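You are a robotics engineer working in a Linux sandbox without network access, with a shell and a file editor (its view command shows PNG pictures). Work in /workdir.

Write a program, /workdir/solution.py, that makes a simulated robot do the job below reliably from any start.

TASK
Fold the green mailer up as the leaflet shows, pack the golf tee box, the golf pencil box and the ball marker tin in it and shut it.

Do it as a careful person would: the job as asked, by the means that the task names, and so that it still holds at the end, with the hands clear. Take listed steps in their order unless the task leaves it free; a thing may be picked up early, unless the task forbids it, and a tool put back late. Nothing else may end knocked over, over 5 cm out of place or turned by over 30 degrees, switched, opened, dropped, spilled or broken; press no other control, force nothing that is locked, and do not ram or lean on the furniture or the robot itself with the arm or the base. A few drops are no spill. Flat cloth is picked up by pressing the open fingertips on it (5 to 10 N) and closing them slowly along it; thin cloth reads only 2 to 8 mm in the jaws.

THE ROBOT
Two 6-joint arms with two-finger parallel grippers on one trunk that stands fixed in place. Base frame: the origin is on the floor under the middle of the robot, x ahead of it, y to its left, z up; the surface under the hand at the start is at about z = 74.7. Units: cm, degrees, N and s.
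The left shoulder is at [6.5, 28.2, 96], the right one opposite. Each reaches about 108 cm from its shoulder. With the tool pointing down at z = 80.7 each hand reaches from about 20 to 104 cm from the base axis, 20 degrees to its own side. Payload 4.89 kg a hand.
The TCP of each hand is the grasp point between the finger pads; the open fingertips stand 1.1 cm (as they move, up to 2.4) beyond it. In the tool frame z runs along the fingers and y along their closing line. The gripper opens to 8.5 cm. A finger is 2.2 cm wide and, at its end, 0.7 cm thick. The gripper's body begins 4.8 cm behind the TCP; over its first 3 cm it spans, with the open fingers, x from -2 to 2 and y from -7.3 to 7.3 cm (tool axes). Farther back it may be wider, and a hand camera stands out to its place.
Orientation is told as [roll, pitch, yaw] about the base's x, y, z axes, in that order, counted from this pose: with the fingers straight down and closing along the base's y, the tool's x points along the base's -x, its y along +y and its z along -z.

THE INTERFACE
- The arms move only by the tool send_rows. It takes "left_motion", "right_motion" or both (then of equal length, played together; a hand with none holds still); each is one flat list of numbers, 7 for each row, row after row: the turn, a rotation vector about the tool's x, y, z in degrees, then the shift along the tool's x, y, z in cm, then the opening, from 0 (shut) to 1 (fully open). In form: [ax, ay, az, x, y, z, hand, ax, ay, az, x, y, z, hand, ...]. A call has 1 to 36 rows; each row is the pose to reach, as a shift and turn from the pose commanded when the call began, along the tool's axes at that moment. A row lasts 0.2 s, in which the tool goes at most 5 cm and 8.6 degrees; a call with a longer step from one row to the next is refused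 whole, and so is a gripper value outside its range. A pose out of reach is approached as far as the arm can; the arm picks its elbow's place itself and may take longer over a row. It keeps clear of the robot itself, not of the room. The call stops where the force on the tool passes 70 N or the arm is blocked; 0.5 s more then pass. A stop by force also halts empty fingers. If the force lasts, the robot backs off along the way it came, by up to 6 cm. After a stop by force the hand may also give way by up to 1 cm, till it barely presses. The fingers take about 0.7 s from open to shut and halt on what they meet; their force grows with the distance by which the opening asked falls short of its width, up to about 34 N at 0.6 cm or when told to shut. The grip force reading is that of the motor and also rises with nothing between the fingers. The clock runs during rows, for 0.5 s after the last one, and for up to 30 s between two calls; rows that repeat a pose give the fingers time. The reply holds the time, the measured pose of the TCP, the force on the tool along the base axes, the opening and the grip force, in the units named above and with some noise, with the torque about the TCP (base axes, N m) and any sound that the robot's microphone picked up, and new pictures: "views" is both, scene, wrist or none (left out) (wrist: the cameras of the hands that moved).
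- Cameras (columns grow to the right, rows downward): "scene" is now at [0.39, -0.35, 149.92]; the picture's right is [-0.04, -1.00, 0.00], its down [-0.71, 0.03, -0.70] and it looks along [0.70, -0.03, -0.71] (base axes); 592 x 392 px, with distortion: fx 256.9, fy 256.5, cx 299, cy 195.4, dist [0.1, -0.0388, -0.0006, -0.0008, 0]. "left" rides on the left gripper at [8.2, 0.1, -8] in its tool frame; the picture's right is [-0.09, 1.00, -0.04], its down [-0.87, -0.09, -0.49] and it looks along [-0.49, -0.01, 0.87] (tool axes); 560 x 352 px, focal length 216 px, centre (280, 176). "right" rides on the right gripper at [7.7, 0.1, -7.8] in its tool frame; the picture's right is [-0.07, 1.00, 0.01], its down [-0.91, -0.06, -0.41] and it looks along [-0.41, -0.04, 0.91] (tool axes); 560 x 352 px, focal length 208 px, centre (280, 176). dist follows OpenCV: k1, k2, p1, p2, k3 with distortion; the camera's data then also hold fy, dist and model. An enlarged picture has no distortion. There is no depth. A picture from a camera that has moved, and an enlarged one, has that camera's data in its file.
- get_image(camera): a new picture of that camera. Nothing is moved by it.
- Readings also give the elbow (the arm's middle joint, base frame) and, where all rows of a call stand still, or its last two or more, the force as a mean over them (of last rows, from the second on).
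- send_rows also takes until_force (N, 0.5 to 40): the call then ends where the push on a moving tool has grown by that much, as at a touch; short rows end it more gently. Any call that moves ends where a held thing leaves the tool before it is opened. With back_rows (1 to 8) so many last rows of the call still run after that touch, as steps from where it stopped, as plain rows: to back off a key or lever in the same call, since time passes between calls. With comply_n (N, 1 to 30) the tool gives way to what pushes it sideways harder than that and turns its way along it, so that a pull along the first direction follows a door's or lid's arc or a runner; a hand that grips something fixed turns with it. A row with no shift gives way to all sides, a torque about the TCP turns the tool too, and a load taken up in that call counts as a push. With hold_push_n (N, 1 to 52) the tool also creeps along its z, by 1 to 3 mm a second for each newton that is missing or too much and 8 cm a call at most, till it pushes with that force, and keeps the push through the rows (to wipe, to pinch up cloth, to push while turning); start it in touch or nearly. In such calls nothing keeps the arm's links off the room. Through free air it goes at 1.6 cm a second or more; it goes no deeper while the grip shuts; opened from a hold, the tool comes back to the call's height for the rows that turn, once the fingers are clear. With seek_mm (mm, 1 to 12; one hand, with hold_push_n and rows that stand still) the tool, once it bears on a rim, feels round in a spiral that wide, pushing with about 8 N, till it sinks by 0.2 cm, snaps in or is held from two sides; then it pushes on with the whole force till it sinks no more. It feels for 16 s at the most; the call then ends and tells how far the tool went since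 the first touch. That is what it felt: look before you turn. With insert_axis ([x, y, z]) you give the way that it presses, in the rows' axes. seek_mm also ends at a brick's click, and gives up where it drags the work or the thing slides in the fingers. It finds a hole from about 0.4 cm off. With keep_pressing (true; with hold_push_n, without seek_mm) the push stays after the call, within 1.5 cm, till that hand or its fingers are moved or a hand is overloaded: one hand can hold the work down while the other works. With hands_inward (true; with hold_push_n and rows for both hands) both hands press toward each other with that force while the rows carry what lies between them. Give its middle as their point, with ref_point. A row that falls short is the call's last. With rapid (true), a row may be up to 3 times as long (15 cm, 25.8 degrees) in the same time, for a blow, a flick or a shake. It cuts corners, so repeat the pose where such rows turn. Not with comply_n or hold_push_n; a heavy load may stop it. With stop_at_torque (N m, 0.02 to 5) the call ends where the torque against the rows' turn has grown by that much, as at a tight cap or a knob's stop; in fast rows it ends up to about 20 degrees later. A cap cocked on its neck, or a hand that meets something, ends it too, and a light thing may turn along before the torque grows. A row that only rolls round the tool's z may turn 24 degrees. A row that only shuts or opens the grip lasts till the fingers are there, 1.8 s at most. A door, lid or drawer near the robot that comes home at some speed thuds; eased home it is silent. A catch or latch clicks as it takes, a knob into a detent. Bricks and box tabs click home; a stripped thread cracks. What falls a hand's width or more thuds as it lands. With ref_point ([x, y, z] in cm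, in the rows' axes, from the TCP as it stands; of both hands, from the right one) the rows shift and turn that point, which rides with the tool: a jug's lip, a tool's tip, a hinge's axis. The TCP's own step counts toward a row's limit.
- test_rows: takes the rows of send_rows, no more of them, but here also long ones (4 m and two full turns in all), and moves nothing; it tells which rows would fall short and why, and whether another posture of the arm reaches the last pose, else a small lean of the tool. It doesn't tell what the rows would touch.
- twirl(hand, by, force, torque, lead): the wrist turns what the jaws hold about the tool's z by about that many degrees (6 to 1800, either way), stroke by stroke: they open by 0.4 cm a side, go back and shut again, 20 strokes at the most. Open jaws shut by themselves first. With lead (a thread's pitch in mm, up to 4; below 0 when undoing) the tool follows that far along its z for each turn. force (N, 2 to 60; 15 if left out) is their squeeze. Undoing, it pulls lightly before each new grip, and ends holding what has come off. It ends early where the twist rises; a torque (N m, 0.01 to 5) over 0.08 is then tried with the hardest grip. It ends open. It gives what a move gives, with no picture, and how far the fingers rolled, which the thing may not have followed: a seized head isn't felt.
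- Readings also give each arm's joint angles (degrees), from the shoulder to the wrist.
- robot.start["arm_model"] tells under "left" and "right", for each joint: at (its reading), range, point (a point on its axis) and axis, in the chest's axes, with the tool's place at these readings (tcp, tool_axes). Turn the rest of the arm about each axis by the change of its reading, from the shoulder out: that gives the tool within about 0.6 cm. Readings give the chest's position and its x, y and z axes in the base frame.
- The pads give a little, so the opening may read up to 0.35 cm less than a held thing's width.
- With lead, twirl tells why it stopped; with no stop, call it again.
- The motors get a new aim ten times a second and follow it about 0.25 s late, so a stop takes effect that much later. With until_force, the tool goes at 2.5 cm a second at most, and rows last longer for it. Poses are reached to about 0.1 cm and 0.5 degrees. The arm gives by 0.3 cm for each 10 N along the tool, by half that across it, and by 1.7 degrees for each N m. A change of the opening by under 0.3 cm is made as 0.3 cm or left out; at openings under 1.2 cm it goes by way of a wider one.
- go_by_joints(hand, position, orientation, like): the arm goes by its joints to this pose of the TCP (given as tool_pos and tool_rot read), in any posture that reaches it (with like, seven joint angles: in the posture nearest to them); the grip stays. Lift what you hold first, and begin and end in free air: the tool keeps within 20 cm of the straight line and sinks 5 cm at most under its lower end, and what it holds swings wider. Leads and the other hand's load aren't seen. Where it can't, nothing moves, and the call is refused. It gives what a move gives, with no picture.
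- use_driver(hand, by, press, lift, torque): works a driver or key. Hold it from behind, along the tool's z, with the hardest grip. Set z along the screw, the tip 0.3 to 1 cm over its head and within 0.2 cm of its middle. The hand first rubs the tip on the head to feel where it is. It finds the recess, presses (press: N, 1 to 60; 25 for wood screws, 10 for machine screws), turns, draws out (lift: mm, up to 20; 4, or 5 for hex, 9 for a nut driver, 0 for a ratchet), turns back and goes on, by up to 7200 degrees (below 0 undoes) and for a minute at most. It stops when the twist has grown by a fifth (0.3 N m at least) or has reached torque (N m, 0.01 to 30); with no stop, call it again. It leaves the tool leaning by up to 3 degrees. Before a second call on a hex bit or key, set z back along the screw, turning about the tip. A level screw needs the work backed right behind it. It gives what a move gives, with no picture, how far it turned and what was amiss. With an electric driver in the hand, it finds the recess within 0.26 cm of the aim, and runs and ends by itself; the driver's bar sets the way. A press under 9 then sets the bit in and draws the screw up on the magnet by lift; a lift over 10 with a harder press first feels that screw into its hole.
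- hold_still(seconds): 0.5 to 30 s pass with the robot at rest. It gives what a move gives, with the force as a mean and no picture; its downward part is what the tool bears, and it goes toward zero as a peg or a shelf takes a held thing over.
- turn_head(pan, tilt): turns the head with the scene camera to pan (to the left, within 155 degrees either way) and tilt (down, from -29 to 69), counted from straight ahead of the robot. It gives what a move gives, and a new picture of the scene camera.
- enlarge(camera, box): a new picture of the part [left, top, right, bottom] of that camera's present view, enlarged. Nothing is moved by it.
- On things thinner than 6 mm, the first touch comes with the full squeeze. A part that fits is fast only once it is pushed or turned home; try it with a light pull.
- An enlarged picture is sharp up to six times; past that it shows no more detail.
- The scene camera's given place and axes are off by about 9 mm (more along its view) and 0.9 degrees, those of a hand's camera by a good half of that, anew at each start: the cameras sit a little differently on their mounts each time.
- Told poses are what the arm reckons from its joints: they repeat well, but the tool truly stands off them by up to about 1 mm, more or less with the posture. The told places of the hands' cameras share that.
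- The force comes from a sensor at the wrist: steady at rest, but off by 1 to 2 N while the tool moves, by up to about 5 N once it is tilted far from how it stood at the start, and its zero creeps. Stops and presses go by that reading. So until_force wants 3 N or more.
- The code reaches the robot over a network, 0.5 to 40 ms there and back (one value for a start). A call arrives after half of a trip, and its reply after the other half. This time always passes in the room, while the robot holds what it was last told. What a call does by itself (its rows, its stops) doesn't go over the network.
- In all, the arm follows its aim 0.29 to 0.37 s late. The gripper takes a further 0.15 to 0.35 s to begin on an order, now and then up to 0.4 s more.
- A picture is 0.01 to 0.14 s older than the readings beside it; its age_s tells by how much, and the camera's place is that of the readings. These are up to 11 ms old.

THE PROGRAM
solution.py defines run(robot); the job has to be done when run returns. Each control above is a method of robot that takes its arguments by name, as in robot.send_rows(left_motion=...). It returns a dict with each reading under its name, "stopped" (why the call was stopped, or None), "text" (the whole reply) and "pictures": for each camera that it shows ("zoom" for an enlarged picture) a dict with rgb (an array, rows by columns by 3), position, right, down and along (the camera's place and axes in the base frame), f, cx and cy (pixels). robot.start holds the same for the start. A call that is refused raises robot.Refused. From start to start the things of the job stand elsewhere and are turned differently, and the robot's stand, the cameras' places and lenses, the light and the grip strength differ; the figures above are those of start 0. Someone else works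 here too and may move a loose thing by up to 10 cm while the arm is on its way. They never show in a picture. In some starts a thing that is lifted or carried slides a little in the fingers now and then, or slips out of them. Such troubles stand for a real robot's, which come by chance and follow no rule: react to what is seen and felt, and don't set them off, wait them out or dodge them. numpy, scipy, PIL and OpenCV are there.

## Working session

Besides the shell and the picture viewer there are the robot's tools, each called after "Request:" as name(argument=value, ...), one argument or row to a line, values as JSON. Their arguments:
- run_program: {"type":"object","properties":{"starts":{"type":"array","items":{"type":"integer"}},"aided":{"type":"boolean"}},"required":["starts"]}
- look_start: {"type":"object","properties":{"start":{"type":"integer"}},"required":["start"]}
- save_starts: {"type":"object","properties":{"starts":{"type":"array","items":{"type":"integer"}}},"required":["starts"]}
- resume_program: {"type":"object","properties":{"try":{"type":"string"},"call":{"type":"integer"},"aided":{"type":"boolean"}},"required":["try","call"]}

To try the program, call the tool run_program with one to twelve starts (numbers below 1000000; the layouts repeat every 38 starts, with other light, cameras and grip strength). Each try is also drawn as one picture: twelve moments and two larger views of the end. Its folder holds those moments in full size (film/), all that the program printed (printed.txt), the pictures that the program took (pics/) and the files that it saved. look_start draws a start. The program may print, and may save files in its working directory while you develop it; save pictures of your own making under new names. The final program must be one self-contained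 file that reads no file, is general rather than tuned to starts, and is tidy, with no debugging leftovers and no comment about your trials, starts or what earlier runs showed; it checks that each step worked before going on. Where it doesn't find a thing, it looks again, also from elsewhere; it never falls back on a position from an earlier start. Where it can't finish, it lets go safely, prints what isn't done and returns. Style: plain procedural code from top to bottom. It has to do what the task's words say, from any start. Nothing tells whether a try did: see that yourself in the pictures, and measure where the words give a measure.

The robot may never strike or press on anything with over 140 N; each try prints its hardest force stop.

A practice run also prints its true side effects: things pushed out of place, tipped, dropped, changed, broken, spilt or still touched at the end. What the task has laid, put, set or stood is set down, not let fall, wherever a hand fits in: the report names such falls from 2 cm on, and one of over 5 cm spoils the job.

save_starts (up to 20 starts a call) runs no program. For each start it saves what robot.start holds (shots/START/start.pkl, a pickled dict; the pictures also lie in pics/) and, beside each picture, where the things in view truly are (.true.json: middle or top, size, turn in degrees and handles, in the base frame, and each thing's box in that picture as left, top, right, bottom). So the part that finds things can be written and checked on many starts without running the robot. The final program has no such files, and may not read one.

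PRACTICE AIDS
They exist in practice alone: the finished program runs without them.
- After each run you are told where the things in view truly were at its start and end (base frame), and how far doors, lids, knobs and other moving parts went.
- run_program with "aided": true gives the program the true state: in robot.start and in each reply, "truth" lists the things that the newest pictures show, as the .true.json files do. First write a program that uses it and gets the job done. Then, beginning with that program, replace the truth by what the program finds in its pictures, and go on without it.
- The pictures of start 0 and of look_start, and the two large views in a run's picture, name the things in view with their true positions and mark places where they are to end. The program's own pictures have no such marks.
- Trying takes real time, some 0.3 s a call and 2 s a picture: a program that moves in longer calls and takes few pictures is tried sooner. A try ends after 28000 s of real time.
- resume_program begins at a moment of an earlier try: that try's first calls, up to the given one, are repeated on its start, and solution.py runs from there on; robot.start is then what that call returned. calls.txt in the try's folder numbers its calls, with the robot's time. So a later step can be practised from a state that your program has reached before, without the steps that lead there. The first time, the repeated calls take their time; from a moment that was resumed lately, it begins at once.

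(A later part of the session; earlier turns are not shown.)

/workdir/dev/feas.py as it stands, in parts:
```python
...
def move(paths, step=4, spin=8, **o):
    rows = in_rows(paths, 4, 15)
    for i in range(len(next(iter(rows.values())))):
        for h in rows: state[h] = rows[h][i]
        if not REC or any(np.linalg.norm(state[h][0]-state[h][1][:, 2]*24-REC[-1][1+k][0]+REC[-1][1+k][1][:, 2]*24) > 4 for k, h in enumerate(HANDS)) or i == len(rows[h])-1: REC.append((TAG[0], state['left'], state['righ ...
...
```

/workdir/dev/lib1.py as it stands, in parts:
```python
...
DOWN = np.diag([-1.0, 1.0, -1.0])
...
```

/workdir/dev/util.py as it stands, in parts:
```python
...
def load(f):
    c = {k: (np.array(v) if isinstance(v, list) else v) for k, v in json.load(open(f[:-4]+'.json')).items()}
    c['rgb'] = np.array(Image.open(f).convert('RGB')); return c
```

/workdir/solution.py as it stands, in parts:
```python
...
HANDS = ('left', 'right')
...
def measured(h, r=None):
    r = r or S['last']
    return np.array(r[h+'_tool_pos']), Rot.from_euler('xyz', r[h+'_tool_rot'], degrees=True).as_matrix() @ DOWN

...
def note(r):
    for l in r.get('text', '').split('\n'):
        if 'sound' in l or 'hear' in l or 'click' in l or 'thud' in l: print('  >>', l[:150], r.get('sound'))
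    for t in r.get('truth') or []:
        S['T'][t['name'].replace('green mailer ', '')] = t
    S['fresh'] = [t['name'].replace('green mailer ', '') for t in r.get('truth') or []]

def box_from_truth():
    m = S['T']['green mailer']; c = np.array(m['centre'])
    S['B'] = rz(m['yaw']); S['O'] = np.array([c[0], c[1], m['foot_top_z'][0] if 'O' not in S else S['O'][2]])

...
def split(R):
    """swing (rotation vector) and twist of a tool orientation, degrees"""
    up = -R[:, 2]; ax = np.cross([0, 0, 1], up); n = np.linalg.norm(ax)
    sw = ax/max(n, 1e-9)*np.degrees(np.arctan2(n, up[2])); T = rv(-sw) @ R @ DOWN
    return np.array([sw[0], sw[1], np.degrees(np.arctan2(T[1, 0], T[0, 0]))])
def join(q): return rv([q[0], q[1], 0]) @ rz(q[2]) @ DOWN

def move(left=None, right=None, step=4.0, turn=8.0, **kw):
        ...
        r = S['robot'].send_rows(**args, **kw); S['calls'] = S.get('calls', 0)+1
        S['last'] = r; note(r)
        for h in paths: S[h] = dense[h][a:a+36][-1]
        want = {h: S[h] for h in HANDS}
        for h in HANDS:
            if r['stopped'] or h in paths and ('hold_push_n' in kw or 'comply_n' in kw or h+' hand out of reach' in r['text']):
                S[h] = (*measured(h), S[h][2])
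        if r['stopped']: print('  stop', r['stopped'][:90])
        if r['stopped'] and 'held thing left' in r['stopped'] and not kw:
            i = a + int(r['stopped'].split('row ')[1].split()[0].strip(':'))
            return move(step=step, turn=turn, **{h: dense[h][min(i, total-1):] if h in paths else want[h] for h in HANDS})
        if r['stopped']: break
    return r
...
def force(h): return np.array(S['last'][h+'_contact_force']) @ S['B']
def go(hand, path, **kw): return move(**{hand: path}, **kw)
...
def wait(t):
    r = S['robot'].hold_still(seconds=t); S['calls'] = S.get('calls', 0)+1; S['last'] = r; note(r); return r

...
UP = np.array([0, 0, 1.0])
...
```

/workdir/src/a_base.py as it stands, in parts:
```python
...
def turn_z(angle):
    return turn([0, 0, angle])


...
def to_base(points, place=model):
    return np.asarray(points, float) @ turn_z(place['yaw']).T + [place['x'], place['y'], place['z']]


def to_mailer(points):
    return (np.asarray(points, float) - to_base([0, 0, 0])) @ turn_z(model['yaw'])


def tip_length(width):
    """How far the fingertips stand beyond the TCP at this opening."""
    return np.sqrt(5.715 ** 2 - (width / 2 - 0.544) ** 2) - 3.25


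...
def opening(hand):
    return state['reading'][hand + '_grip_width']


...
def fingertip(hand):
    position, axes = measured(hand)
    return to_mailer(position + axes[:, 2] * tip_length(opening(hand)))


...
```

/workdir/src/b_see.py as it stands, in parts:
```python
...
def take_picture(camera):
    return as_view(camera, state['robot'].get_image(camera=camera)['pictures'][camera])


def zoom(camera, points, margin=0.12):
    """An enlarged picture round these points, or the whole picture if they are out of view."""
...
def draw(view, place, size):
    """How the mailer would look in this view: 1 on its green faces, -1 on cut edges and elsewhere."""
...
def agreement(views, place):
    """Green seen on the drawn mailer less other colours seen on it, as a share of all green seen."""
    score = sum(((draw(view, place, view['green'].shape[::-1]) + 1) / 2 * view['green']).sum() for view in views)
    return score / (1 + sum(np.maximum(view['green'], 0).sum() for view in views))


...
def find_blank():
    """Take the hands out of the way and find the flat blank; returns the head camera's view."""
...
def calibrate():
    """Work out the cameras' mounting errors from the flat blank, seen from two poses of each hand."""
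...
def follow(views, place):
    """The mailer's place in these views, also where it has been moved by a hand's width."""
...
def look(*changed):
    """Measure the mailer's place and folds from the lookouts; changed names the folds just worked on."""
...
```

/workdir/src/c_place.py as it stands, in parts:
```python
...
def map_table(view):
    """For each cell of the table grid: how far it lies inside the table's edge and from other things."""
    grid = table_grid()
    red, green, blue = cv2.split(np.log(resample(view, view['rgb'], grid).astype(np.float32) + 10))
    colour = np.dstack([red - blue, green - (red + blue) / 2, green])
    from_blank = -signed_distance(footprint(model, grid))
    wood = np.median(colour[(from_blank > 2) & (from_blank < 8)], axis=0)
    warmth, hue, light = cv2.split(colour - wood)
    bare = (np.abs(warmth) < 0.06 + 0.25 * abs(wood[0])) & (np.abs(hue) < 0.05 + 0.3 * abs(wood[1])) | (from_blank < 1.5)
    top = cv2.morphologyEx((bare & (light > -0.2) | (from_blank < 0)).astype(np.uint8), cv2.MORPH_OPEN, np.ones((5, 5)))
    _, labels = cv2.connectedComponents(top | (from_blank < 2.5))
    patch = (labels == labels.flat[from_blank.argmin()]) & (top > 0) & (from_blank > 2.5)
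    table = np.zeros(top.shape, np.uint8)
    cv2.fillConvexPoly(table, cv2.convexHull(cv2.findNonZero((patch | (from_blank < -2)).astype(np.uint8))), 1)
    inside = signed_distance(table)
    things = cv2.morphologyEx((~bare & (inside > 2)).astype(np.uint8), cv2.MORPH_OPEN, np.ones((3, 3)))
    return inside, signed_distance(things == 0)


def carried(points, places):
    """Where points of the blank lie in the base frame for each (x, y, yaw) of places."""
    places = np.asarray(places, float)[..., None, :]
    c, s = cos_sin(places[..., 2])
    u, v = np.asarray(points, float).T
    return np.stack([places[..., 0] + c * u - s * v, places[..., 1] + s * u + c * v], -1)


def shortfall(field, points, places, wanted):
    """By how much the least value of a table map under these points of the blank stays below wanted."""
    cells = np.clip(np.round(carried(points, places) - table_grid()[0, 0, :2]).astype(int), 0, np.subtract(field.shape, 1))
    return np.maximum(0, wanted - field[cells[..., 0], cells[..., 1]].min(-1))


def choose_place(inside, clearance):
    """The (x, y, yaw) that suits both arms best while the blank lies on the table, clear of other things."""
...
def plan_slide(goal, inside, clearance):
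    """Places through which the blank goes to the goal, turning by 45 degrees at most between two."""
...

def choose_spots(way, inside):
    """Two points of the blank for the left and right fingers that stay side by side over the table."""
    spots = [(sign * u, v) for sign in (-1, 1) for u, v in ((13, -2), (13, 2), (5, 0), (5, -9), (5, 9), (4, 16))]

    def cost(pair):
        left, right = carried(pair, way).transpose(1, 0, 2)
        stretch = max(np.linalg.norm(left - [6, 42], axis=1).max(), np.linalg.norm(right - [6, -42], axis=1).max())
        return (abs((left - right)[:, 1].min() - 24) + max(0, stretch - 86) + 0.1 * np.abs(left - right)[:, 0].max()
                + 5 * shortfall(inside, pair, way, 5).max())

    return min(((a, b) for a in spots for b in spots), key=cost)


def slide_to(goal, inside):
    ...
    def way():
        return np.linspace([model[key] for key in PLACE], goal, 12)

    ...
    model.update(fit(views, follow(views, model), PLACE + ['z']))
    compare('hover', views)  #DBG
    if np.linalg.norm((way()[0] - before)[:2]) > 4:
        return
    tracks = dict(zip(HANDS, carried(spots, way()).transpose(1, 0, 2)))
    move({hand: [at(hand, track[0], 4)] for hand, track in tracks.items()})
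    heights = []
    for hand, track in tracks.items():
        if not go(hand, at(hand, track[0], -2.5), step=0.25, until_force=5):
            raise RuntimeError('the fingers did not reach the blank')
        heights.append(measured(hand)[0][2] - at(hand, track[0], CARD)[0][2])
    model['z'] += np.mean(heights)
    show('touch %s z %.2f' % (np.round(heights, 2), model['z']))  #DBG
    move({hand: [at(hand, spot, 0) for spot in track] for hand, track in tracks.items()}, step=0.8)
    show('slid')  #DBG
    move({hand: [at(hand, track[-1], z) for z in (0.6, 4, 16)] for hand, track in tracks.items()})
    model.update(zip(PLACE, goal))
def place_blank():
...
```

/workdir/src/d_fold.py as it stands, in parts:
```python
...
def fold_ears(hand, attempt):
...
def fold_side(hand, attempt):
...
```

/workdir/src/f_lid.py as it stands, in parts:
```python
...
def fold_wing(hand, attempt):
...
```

View /workdir/pics/s.png

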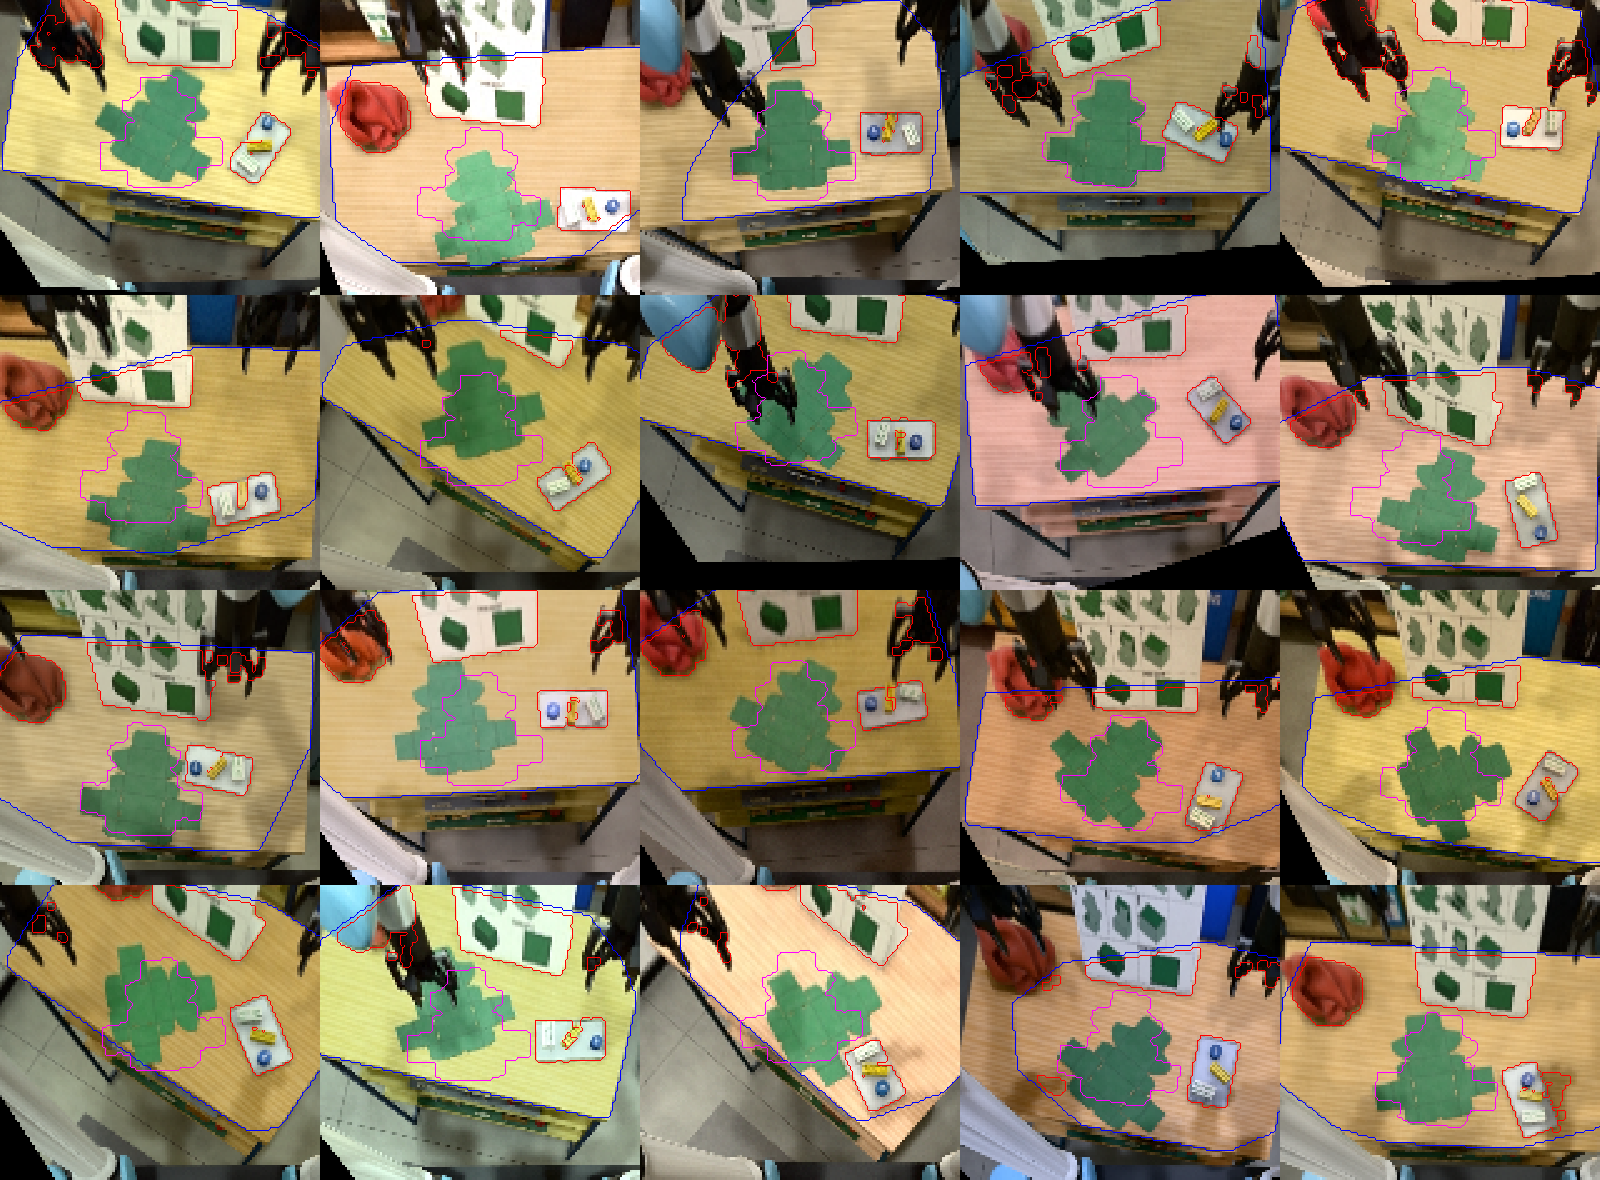

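```bash
cd /workdir/src; python3 - <<'EOF'
s = open('c_place.py').read()
s = s.replace("bare = (np.abs(warmth) < 0.06 + 0.25 * abs(wood[0])) & (np.abs(hue) < 0.05 + 0.3 * abs(wood[1])) | (from_blank < 1.5)", "bare = (warmth > -0.06 - 0.25 * abs(wood[0])) & (np.abs(hue) < 0.08 + 0.3 * abs(wood[1])) | (from_blank < 1.5)")
open('c_place.py', 'w').write(s)
EOF
cat > g_run.py <<'EOF'

# ---------------------------------------------------------------- the job

def let_go():
    """Open the fingers a little and draw both hands back and up."""
    for hand in HANDS:
        position, axes = measured(hand)
        width = min(OPEN, opening(hand) + 1.5)
        clear = position - axes[:, 2] * np.clip(model['z'] + 28 - position[2], 1, 14)
        try:
            go(hand, *[(position + UP * 0.2, axes, width)] * 4, (clear, axes, width), step=2)
        except (RuntimeError, state['robot'].Refused) as trouble:
            print('The %s hand could not draw back: %s' % (hand, trouble))


def work(name, action, is_done, folds=(), tries=4):
    """Carry out one step and look at the result, again if need be."""
    for attempt in range(tries):
        show('== %s %d' % (name, attempt))  #DBG
        try:
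            action(attempt)
        except RuntimeError as trouble:
            print('%s: %s' % (name, trouble))
            show('TROUBLE'); snap()  #DBG
            let_go()
        look(*folds)
        if is_done():
            return
    raise RuntimeError('could not ' + name)


def fold_tray():
    work('raise the front wall', fold_front_wall, lambda: model['front wall'] > 64, ['front wall'], 6)
    work('raise the back wall', fold_back_wall, lambda: model['back wall'] > 77, ['back wall'])
    for hand in HANDS:
        ears = [hand + ' front ear', hand + ' back ear']
        work('fold the %s ears' % hand, lambda attempt: fold_ears(hand, attempt),
             lambda: min(model[ear] for ear in ears) > 62, ears)
    for hand in ('right', 'left'):
        work('lock the %s side' % hand, lambda attempt: fold_side(hand, attempt), lambda: state.get(hand + ' locked'),
             [hand + ' outer wall', hand + ' wall top'], 1)


def close_mailer():
    for hand in HANDS:
        work('fold the %s wing' % hand, lambda attempt: fold_wing(hand, attempt), lambda: model[hand + ' wing'] > 76, [hand + ' wing'])
    work('fold the tuck', fold_tuck, lambda: model['tuck'] > 33, ['tuck'])
    work('shut the lid', shut_lid, lambda: model['lid'] > 85, ['lid', 'tuck'], 1)


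def run(robot):
    state.clear()
    state.update(robot=robot, reading=robot.start, clicks=0, lens={})
    model.clear()
    model.update({key: 0.0 for key in [*PANELS, *PLACE]}, z=75.0)
    for hand in HANDS:
        state[hand] = (*measured(hand), min(OPEN, opening(hand)))
        state['lens'][hand] = dict(robot.start['pictures'][hand], camera=hand, hand=measured(hand))
    spy()  #DBG
    try:
        place_blank()
        fold_tray()
        close_mailer()
    except (RuntimeError, robot.Refused) as trouble:
        let_go()
        print('Not finished: %s' % trouble)
EOF
cat > z_dbg.py <<'EOF'

# ---- debugging
import pickle, builtins
np.set_printoptions(precision=2, suppress=True, linewidth=200)
D = dict(calls=0, T={}, fresh=[], n=0)
def print(*a):
    with open('log.txt', 'a') as f: f.write(' '.join(' '.join(str(x) for x in a).split()) + '\n')
def note(r):
    tr = r.get('truth') or []
    for t in tr: D['T'][t['name'].replace('green mailer ', '').replace('lid wing', 'wing').replace(' flap', '')] = dict(t, at=D['calls'])
    for l in r.get('text', '').split('\n'):
        if 'heard' in l or 'short' in l: print('  >>#%d' % D['calls'], l[:230])
    if r.get('stopped') and 'held thing' not in r['stopped'] and D.get('warn', 1): print('  STOP#%d' % D['calls'], r['stopped'][:90])
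class Spy:
    def __init__(s, r): s.r = r; s.Refused = r.Refused
    def __getattr__(s, k):
        def f(**a):
            r = getattr(s.r, k)(**a); D['calls'] += 1; D['warn'] = a.get('until_force', 99) > 5; note(r); return r
        return f
def spy(): note(state['robot'].start); state['robot'] = Spy(state['robot']); D['z'] = D['T'].get('green mailer', {}).get('foot_top_z', [0])[0]
def short(n): return ''.join(w[0] for w in n.split()).upper()
def fresh(): return {k: t for k, t in D['T'].items() if t['at'] > D['calls']-3}
def show(tag):
    s = '%s #%d' % (tag, D['calls'])
    if not tag.startswith('=='):
        for h in HANDS: s += ' %s%.2f F%s' % (h[0].upper(), opening(h), ','.join('%.0f' % x for x in force(h)))
        m = D['T'].get('green mailer')
        if m: s += ' M%s,%.0f t%s' % (','.join('%.1f' % x for x in to_mailer(m['centre'])[:2]), m['yaw']-model['yaw'], m['tilt'])
        s += ' ' + ' '.join('%s=%.0f' % (short(n), t['now']) for n, t in fresh().items() if t['at'] == D['calls'] and abs(t.get('now', 0)) > 2.5 and (abs(t['now']-90) > 5.5 or n in ('lid', 'tuck')))
    print(s)
def compare(tag, views):
    m = D['T'].get('green mailer'); T = fresh()
    s = '%s #%d t%.0f at %s ag %.2f' % (tag, D['calls'], state['reading']['time'], ','.join('%.1f' % model[k] for k in PLACE), agreement(views, model))
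    if m: s += ' err %s,%.1f z%.2f' % (','.join('%.2f' % x for x in to_mailer(m['centre'])[:2]), m['yaw']-model['yaw'], D['z']-model['z'])
    for n in PANELS:
        t = T.get(n, {}).get('now', model[n])
        if abs(t-model[n]) > 4 or 5 < abs(t) < 85 or t > 95: s += ' %s=%.0f' % (short(n), model[n]) + ('/%.0f' % t if n in T else '')
    print(s); pickle.dump((dict(model), {k: v for k, v in state.items() if k not in ('robot', 'reading')}, D['calls'], D['z']), open('st%03d.pkl' % D['calls'], 'wb'))
    ims = []
    for v in views:
        im = v['rgb'].copy(); d = draw(v, model, im.shape[1::-1]); im[cv2.Canny((d*127+128).astype('u1'), 100, 200) > 0] = (255, 0, 255); k = 350/im.shape[0]
        ims.append(cv2.resize(im, (int(im.shape[1]*k), 350), interpolation=cv2.INTER_AREA))
    cv2.imwrite('fit%03d.jpg' % D['calls'], np.hstack(ims)[..., ::-1])
def keep(tag, views, *a):
    pickle.dump(([{k: x for k, x in v.items() if k not in ('green', 'known', 'tint')} for v in views], dict(model), a, fresh(), {k: v for k, v in state.items() if 'tint' in k}), open('%s%03d.pkl' % (tag, D['calls']), 'wb'))
def snap(): zoom('scene', to_base([(-20, -10, 0), (20, -10, 0), (-20, 10, 15), (20, 10, 15)]), 0)
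def restore(robot, path):
    m, s, D['calls'], z = pickle.load(open(path, 'rb')); model.update(m); state.update(s, robot=robot, reading=robot.start); spy(); D['z'] = z; wait(.5)
EOF
cat > ../dev/b.sh <<'EOF'
#!/bin/bash
cd /workdir/src; cat [a-g]_*.py z_dbg.py "$@" > ../solution.py; python3 -m py_compile ../solution.py
EOF
cat > ../dev/logs.sh <<'EOF'
#!/bin/bash
# logs.sh N [grep pattern]
cd /workdir; for d in $(ls -d runs/* | tail -${1:-1}); do echo "### $d"; grep -E "${2:-.}" $d/log.txt; tail -6 $d/printed.txt; done
EOF
chmod +x ../dev/*.sh; ../dev/b.sh
```

```text
(no output)
```

Request:
run_program(
  starts=[0],
  aided=true,
)

```text
start 0: the program ran to its end; ended at 645 s after 234 calls; force stops 0; side effects: none; picture: runs/030_start0/film.png
truly, at the start (base frame, cm): green mailer middle [73.6, 21.6, 74.9], turned -120.0 degrees; golf tee box middle [62.7, -15.8, 76.0], turned 47.0 degrees; green mailer inside top [73.9, 21.4, 75.0], turned -120.0 degrees; golf pencil box middle [69.5, -20.5, 76.0], turned -88.0 degrees; ball marker tin middle [78.6, -23.8, 75.9], turned 150.0 degrees; green mailer front wall middle [65.6, 26.2, 74.9], turned to 0.0 degrees (shut 90.0, open 0.0); green mailer left front ear middle [71.2, 35.7, 74.9], turned to -0.0 degrees (shut 90.0, open 0.0); green mailer right front ear middle [60.2, 16.6, 74.9], turned to -0.0 degrees (shut 90.0, open 0.0); green mailer left outer wall middle [79.8, 32.4, 74.9], turned to -0.0 degrees (shut 90.0, open 0.0); green mailer right outer wall middle [67.4, 10.7, 74.9], turned to -0.0 degrees (shut 90.0, open 0.0); green mailer left wall top middle [81.8, 35.9, 74.9], turned to 0.0 degrees (shut 90.0, open 0.0); gift tray middle [69.5, -20.5, 75.2], turned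 -125.0 degrees; green mailer right wall top middle [65.4, 7.3, 74.9], turned to 0.0 degrees (shut 90.0, open 0.0); green mailer left inner wall middle [83.8, 39.2, 74.9], turned to 0.0 degrees (shut 90.0, open 0.0); green mailer back wall middle [81.7, 16.9, 74.9], turned to -0.0 degrees (shut 90.0, open 0.0); green mailer left back ear middle [87.0, 26.5, 74.9], turned to 0.0 degrees (shut 90.0, open 0.0)
truly, at the end (base frame, cm): green mailer middle [70.3, 20.0, 74.9], turned -91.0 degrees; golf tee box middle [62.7, -15.8, 76.0], turned 47.0 degrees; green mailer inside top [70.7, 20.0, 75.0], turned -91.0 degrees; golf pencil box middle [69.5, -20.5, 76.0], turned -88.0 degrees; ball marker tin middle [78.6, -23.8, 75.9], turned 150.0 degrees; green mailer right wall top middle [70.1, 11.5, 82.3], turned to 80.1 degrees (shut 90.0, open 0.0); green mailer left wall top middle [70.5, 28.5, 82.2], turned to 83.9 degrees (shut 90.0, open 0.0); green mailer right lid wing middle [70.3, 12.3, 79.2], turned to 89.8 degrees (shut 90.0, open 0.0); green mailer right outer wall middle [70.1, 11.1, 78.6], turned to 89.7 degrees (shut 90.0, open 0.0); green mailer left lid wing middle [70.7, 27.7, 79.3], turned to 89.2 degrees (shut 90.0, open 0.0); green mailer left outer wall middle [70.5, 28.8, 78.6], turned to 89.7 degrees (shut 90.0, open 0.0); green mailer right inner wall middle [70.1, 11.9, 78.7], turned to 99.2 degrees (shut 90.0, open 0.0); green mailer right front ear middle [67.0, 11.6, 78.4], turned to 89.5 degrees (shut 90.0, open 0.0); green mailer left inner wall middle [70.5, 28.1, 78.7], turned to 95.5 degrees (shut 90.0, open 0.0); green mailer left back ear middle [73.5, 28.4, 78.4], turned to 89.5 degrees (shut 90.0, open 0.0); green mailer left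 front ear middle [67.3, 28.6, 78.4], turned to 89.5 degrees (shut 90.0, open 0.0)
truly, parts that move: green mailer front wall turns from 90 (shut) to 0 (open) degrees: 0 at the start, 0 to 141.1 on the way, 89.3 at the end; green mailer left front ear turns from 90 (shut) to 0 (open) degrees: -0 at the start, -12.3 to 147.9 on the way, 89.5 at the end; green mailer right front ear turns from 90 (shut) to 0 (open) degrees: -0 at the start, -12.3 to 148.8 on the way, 89.5 at the end; green mailer left outer wall turns from 90 (shut) to 0 (open) degrees: -0 at the start, -0 to 90.3 on the way, 89.7 at the end; green mailer right outer wall turns from 90 (shut) to 0 (open) degrees: -0 at the start, -0 to 90.3 on the way, 89.7 at the end; green mailer left wall top turns from 90 (shut) to 0 (open) degrees: 0 at the start, 0 to 98.5 on the way, 83.9 at the end; green mailer right wall top turns from 90 (shut) to 0 (open) degrees: 0 at the start, 0 to 80.2 on the way, 80.1 at the end; green mailer left inner wall turns from 90 (shut) to 0 (open) degrees: 0 at the start, 0 to 109.6 on the way, 95.5 at the end
```

```bash
cd /workdir; dev/logs.sh 1
```

```text
### runs/030_start0
goal [ 68. 20. -88.] via [[68.0, 20.0, -88.0]] #2 L0.00 F-0,0,-0 R0.00 F-1,0,-0 M-0.0,1.0,-1 t0
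hover #5 t7 at 73.8,22.1,-119.5 ag 0.93 err 0.56,0.11,-0.5 z0.40
touch [0.26 0.4 ] z 74.63 #8 L0.00 F0,2,2 R0.00 F-1,0,2 M0.6,0.1,-1 t0
slid #9 L0.00 F-2,3,5 R0.00 F1,-2,7 M3.2,-1.9,18 t0
goal [ 68. 20. -88.] via [[68.0, 20.0, -88.0]] #12 L0.00 F0,0,-0 R0.00 F-1,0,0 M0.4,0.5,-1 t0
hover #15 t32 at 70.5,20.9,-100.6 ag 0.92 err 0.54,0.12,-0.4 z0.14
touch [0.04 0.14] z 74.65 #18 L0.00 F1,2,1 R0.00 F-0,1,2 M0.5,0.1,-0 t0
slid #19 L0.00 F-0,4,6 R0.00 F-3,-2,7 M1.5,-1.3,8 t0
cal #31 t61 at 68.9,19.6,-92.4 ag 0.89 err -0.02,-0.08,0.4 z0.05
== raise the front wall 0 #31
press [-0.01 -0. -0.21] #36 L0.00 F1,-2,31 R0.00 F0,0,1 M-0.0,-0.1,0 t0
confirm [ 0.05 -0.11 -0.07] #37 L0.00 F1,-2,31 R0.00 F0,0,1 M-0.0,-0.1,0 t0
hook z 0.11 d 0.31 f 6.4 #40 L0.00 F1,-2,30 R8.55 F-0,-6,2 M-0.0,-0.1,0 t0
over #42 L0.00 F-0,1,29 R4.63 F-0,-7,7 M-0.0,0.2,0 t0 FW=140 LFE=-9 RFE=-9
look #50 t113 at 69.1,19.6,-91.4 ag 0.93 err -0.02,-0.03,-0.6 z0.05 FW=84
== raise the back wall 0 #50
pinched #53 L0.00 F2,2,1 R0.28 F1,0,1 M-0.0,0.1,0 t0 FW=84
under #58 L2.32 F3,4,0 R0.28 F-0,1,2 M-0.1,-0.0,0 t7 L=-3 T=-9
press [0.02 0.14 0.05] #64 L2.32 F1,3,0 R0.00 F3,-3,21 M-0.3,0.1,-1 t0 FW=82 BW=9 T=-11
72 #66 L8.53 F2,4,-0 R0.00 F4,-1,22 M-0.2,0.2,-2 t0 FW=82 BW=67 L=10
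press [0.05 0.02 0.09] #73 L8.53 F2,3,1 R0.00 F0,-2,25 M-0.3,0.2,-2 t0 FW=82
130 #75 L0.00 F1,2,2 R0.00 F0,-2,25 M-0.3,0.2,-2 t0 FW=82 BW=130 L=4
154 #76 L0.00 F2,11,18 R0.00 F-0,-1,25 M-0.3,0.2,-2 t0 FW=75 BW=145 LBE=-15 RBE=-15 L=11
look #85 t228 at 69.3,19.9,-92.9 ag 0.91 err 0.03,-0.03,-0.1 z0.05 FW=69 LBE=0/-22 RBE=0/-22
== fold the left ears 0 #85
pinched #88 L0.00 F1,2,0 R0.28 F-0,1,0 M0.1,-0.0,-0 t0 FW=69 RBE=-22
ear #91 L0.00 F1,4,0 R0.28 F2,-1,6 M0.0,0.1,-0 t0 LFE=148 LBE=-22 RBE=-22
ear #95 L0.00 F1,2,1 R0.32 F2,0,4 M0.1,0.1,-0 t0 LBE=140
look #103 t288 at 69.4,19.8,-92.7 ag 0.94 err 0.03,-0.05,-0.3 z0.05 FW=84 BW=79 LBE=82/81 RBE=0/-22
== fold the right ears 0 #103
pinched #106 L0.28 F1,1,1 R0.00 F0,0,0 M-0.1,0.0,-0 t0 FW=84 BW=79 LBE=81
ear #109 L0.28 F0,-1,7 R0.00 F2,1,1 M-0.1,0.0,-0 t0 RFE=149 BW=79 LBE=81 RBE=-22
ear #113 L0.32 F1,1,7 R0.00 F2,0,2 M-0.2,0.1,1 t0 LBE=81 RBE=142
look #121 t345 at 69.5,19.9,-92.7 ag 0.94 err 0.03,-0.04,-0.3 z0.05 FW=84 BW=81 LFE=92/87 LBE=82/81 RBE=83/82
== lock the right side 0 #121
pinched #124 L0.28 F1,1,1 R0.00 F0,0,1 M0.0,0.1,-0 t0 FW=84 BW=80 LBE=81 RBE=82
roll #127 L0.28 F1,2,0 R0.00 F1,1,2 M-0.3,-0.1,-0 t16 FW=78 LOW=6 BW=81 LBE=81
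up #130 L0.28 F0,1,8 R0.00 F1,0,0 M0.0,0.1,-0 t0 RWT=7 BW=81 LBE=81 RIW=6
over #131 L0.28 F1,1,9 R0.00 F1,0,2 M0.0,0.2,1 t0 RWT=61 BW=81 LBE=81 RIW=28
w2.5 #133 L0.32 F-0,2,8 R2.67 F-1,-1,1 M-0.1,0.2,1 t0 RWT=79 BW=82 LBE=81 RIW=84
w0 #134 L0.28 F0,2,9 R0.97 F-1,-1,-8 M0.1,0.3,1 t2 RWT=69 BW=82 LBE=81 RIW=111
slide 2.0 clicks 0 #135 L0.32 F1,3,7 R0.97 F4,-3,21 M0.0,0.2,1 t0 RWT=69 BW=82 LBE=81 RIW=111
slide 1.0 clicks 0 #136 L0.32 F1,4,6 R0.97 F7,-6,33 M0.0,0.2,1 t0 RWT=73 BW=82 LBE=81 RIW=107
slide 0.0 clicks 0 #137 L0.32 F1,4,6 R0.97 F6,-2,34 M0.0,0.2,1 t0 RWT=76 BW=82 LBE=81 RIW=104
slide -0.5 clicks 0 #138 L0.32 F1,3,6 R0.97 F6,-1,34 M0.0,0.2,1 t0 RWT=79 BW=83 LBE=81 RIW=102
>>#139 heard: click, click
slide -1.0 clicks 2 #139 L0.32 F1,4,6 R0.97 F7,-1,42 M0.0,0.2,1 t0 RWT=80 BW=83 LBE=81 RIW=100
look #148 t401 at 69.7,20.0,-92.4 ag 0.92 err 0.09,-0.23,-0.6 z0.05 LBE=84/81 RWT=40/80 RIW=95/99
== lock the left side 0 #148
pinched #151 L0.00 F1,2,1 R0.28 F0,0,0 M0.2,0.1,0 t1 RWT=80 LBE=81 RIW=99
roll #154 L0.00 F2,3,1 R0.28 F-0,1,-1 M0.7,0.1,0 t11 RWT=80 RIW=99
up #157 L0.00 F0,2,0 R0.28 F1,-0,8 M0.1,0.1,-1 t1 LOW=84 LWT=7 RWT=80 LIW=6 RIW=99
over #158 L0.00 F0,-0,3 R0.32 F0,1,7 M0.1,0.2,-1 t0 LWT=73 RWT=80 LIW=12 RIW=99
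w2.5 #160 L2.44 F2,-1,2 R0.28 F-1,1,5 M0.1,0.2,-1 t0 LWT=98 RWT=80 LIW=63 RIW=99
w0 #161 L0.97 F1,-2,-5 R0.28 F-1,2,6 M-0.0,0.3,-1 t2 LWT=70 RWT=80 LIW=110 RIW=99
slide 2.0 clicks 0 #162 L0.92 F-0,-6,31 R0.28 F-3,5,5 M-0.0,0.3,-1 t0 LWT=72 RWT=80 LIW=108 RIW=99
>>#163 heard: click, click
slide 1.0 clicks 2 #163 L0.97 F-0,-11,42 R0.28 F-4,5,4 M-0.0,0.3,-1 t0 LWT=84 RWT=80 LIW=97 RIW=99
look #172 t456 at 70.1,20.0,-92.4 ag 0.93 err 0.03,-0.26,0.4 z0.05 LWT=82/84 LIW=96/96 RFE=96 RWT=31/80 RIW=101/99
== fold the left wing 0 #172
pinched #175 L0.00 F1,2,1 R0.28 F0,-0,1 M0.1,0.0,0 t1 LWT=84 RWT=80 RIW=99
wing #178 L0.00 F1,3,1 R0.32 F1,-0,7 M0.2,0.3,-1 t0 LWT=84 RWT=80 RIW=99 LW=147
look #186 t501 at 70.3,19.8,-92.1 ag 0.92 err 0.04,-0.18,0.1 z0.05 LWT=74/84 RFE=98/90 RWT=29/80 RIW=103/99
== fold the right wing 0 #186
pinched #189 L0.28 F-1,-0,1 R0.00 F0,0,1 M-0.1,-0.1,0 t1 LWT=84 RWT=80 RIW=99
wing #192 L0.32 F-0,-1,10 R0.00 F2,-0,2 M-0.1,0.0,0 t0 LWT=84 RWT=80 RIW=99 RW=151
look #200 t544 at 70.5,19.9,-91.6 ag 0.90 err 0.04,-0.18,-0.4 z0.05 LWT=64/84 LIW=95/96 RFE=101/90 RWT=30/80 RIW=102/99 RW=79/90
== fold the tuck 0 #200
press [-0.07 0.09 -0.04] #204 L0.00 F1,2,1 R0.00 F1,-0,22 M0.0,-0.2,-0 t0 RWT=80 RIW=99
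tuck #207 L0.28 F2,2,2 R0.00 F1,-0,22 M0.0,-0.2,-0 t0 RWT=80 RIW=99 L=-5 T=94
look #215 t593 at 70.6,20.1,-91.7 ag 0.88 err 0.10,-0.27,-0.3 z0.05 T=45/48 LWT=57/84 LIW=100/96 RWT=35/80 RIW=102/99 RW=84/90
== shut the lid 0 #215
press [-0.1 0.03 -0.03] #220 L0.00 F2,3,1 R0.00 F0,-1,24 M0.1,-0.2,-0 t0 RWT=80 RIW=99 T=48
tucked #223 L7.80 F-0,0,7 R0.00 F0,0,24 M0.1,-0.2,-0 t0 RWT=80 RIW=99 L=61 T=113
shut #226 L8.53 F-1,0,5 R0.00 F0,-1,24 M0.1,-0.3,1 t0 LWT=84 RWT=80 RIW=99 L=91 T=88
look #234 t645 at 70.5,20.1,-91.0 ag 0.86 err 0.11,-0.23,-0.0 z0.05 LWT=56/84 LIW=103/96 RWT=37/80 RIW=107/99 RW=84/90
```

```bash
cd /workdir; cat > dev/fits.py <<'EOF'
import sys, glob
from PIL import Image, ImageDraw
run = sorted(glob.glob('/workdir/runs/%s*' % sys.argv[1].strip('-')))[-1]
ims = [Image.open('%s/fit%03d.jpg' % (run, int(n))) for n in sys.argv[2].split(',')]
W = Image.new('RGB', (min(1500, max(i.width for i in ims)), 350*len(ims)))
for k, i in enumerate(ims): W.paste(i, (0, 350*k))
W.save('/workdir/pics/s.png')
EOF
python3 dev/fits.py 030 85,172,234
```

```text
(no output)
```

View /workdir/pics/s.png

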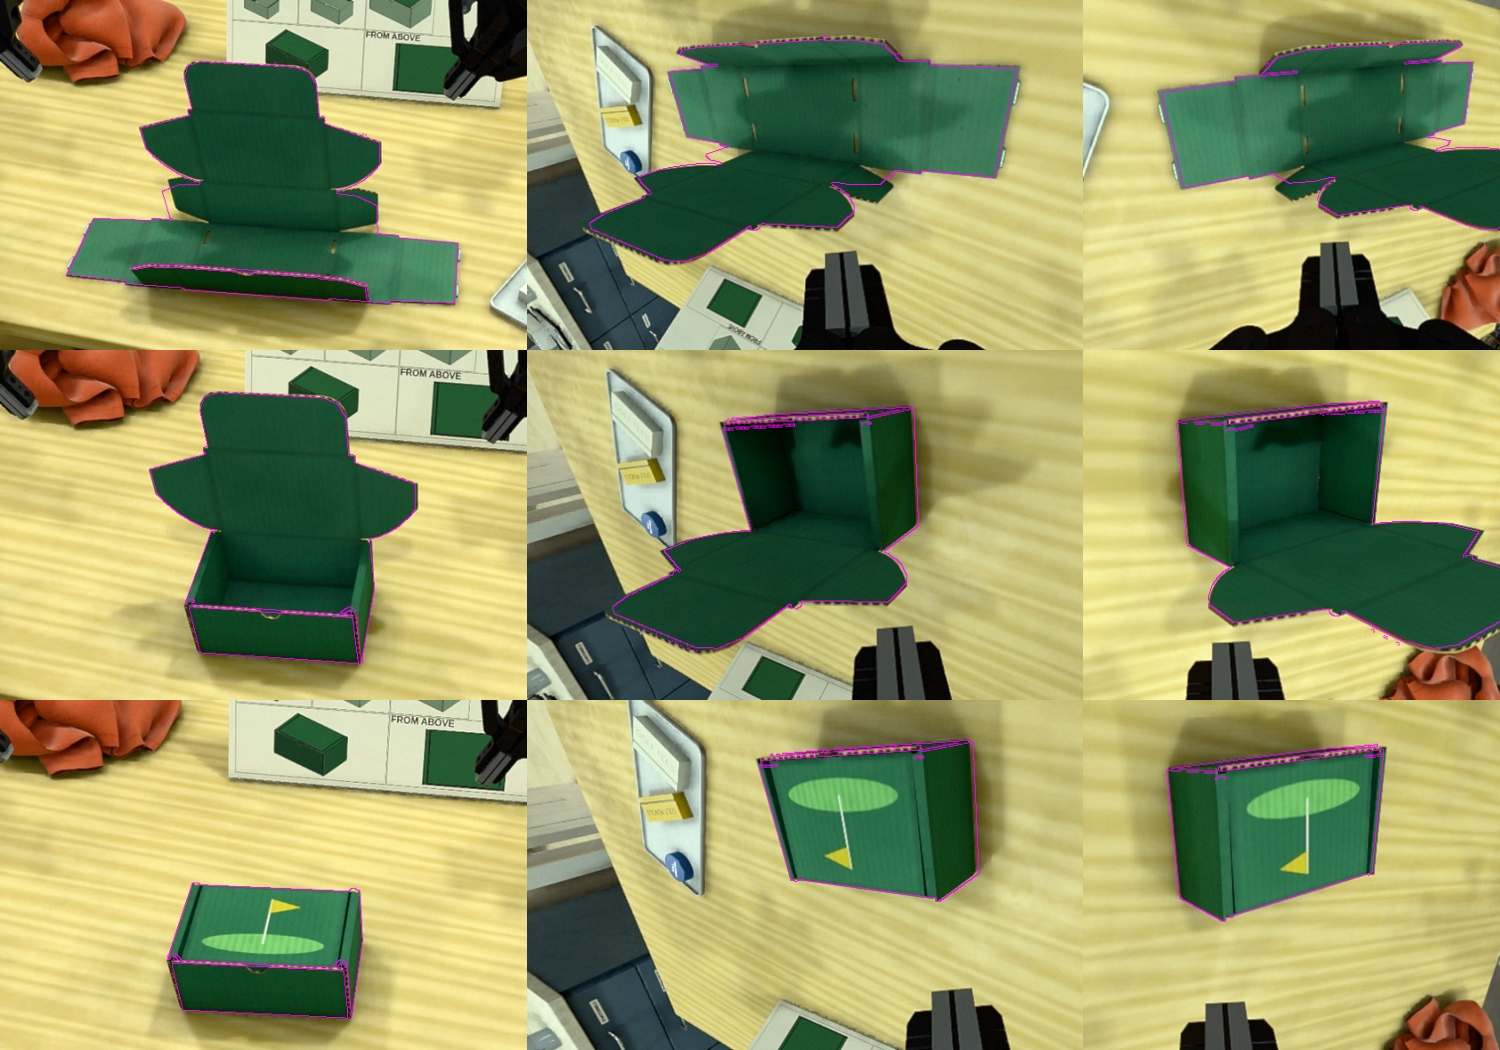

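```bash
cd /workdir/src; python3 - <<'EOF'
s = open('c_place.py').read()
a = s.index('def choose_spots'); 
s = s[:a] + '''def choose_corners(way, inside, clearance):
    """Fingertip places in two opposite inner corners of the outline that stay side by side on this way."""
    pairs = [[(-11.5, 13.5), (11.5, 13.5)]]
    for u, v in ((14, 6.85), (11.5, 13.5), (8.2, 24.35)):
        pairs += [[(-14, -6.85), (u, v)], [(-u, v), (14, -6.85)]]

    def cost(pair):
        left, right = carried(pair, way).transpose(1, 0, 2)
        stretch = max(np.linalg.norm(left - [6, 42], axis=1).max(), np.linalg.norm(right - [6, -42], axis=1).max())
        return (max(0, 24 - (left - right)[:, 1].min()) + 2 * max(0, stretch - 86) + 0.1 * np.abs(left - right)[:, 0].max()
                + max(0, 36 - left[:, 0].min())
                + 3 * shortfall(inside, pair, way[0], 5) + 3 * shortfall(clearance, pair, way[0], 6))

    return np.array(min(pairs, key=cost))


def slide_to(goal, inside, clearance):
    """Two fingertips touch the table, which tells its height, close in on the blank and slide it."""
    def between(place, z, gap):
        axes = turn_z(place[2]) @ aim(180)
        return {hand: [(np.array([*spot, model['z'] + z + tip_length(0)]), axes, 0)]
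                for hand, spot in zip(HANDS, carried(corners + outward * gap, place))}

    def follow_on(*stops, **options):
        move({hand: [between(*stop)[hand][0] for stop in stops] for hand in HANDS}, **options)

    before = np.array([model[key] for key in PLACE])
    corners = choose_corners(np.linspace(before, goal, 12), inside, clearance)
    outward = np.sign(corners) * [(1.3, 0.2) if abs(v - 13.5) < 1 else (0.8, 0.8) for _, v in corners]
    follow_on((before, 22, 2))
    wait(0.5)
    views = [take_picture(hand) for hand in HANDS]
    model.update(fit(views, follow(views, model), PLACE + ['z']))
    compare('hover', views)  #DBG
    start = np.array([model[key] for key in PLACE])
    follow_on((start, 10, 2), (start, 3.5, 2))
    heights = []
    for hand in HANDS:
        if move({hand: between(start, -2, 2)[hand]}, step=0.25, until_force=4):
            heights.append(fingertip(hand)[2])
    if not heights:
        raise RuntimeError('the fingers did not reach the table')
    model['z'] += min(heights)
    show('touch %s z %.2f %s' % (np.round(heights, 2), model['z'], corners.tolist()))  #DBG
    follow_on((start, 0.03, 2), (start, 0.03, 0), (start, 0.03, 0), step=0.5)
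    show('caged')  #DBG
    follow_on(*[(place, 0.03, 0) for place in np.linspace(start, goal, 12)], step=0.8)
    model.update(zip(PLACE, goal))
    show('slid')  #DBG
    follow_on((goal, 0.03, 1), (goal, 1, 1), (goal, 16, 1))


def place_blank():
    inside, clearance = map_table(find_blank())
    goal = choose_place(inside, clearance)
    for _ in range(4):
        show('via %s' % np.round(plan_slide(goal, inside, clearance)).tolist())  #DBG
        for place in plan_slide(goal, inside, clearance):
            slide_to(place, inside, clearance)
        find_blank()
        if np.all(np.abs([model[key] for key in PLACE] - goal) < (4, 4, 6)):
            break
    calibrate()

'''
open('c_place.py', 'w').write(s)
EOF
cat > ../dev/r2.py <<'EOF'
def fold_tray():
    c = np.array(D['T']['golf pencil box']['centre']); V = [take_picture('scene'), zoom('scene', c + np.array([(-15, -15, 0), (15, 15, 0), (-15, 15, 0), (15, -15, 0)]))]
    go('right', (c + [1, 0, 18], DOWN, 8.5)); wait(.5); V.append(take_picture('right')); keep('items', V, dict(D['T']))
def close_mailer(): pass
EOF
../dev/b.sh ../dev/r2.py
```

```text
(no output)
```

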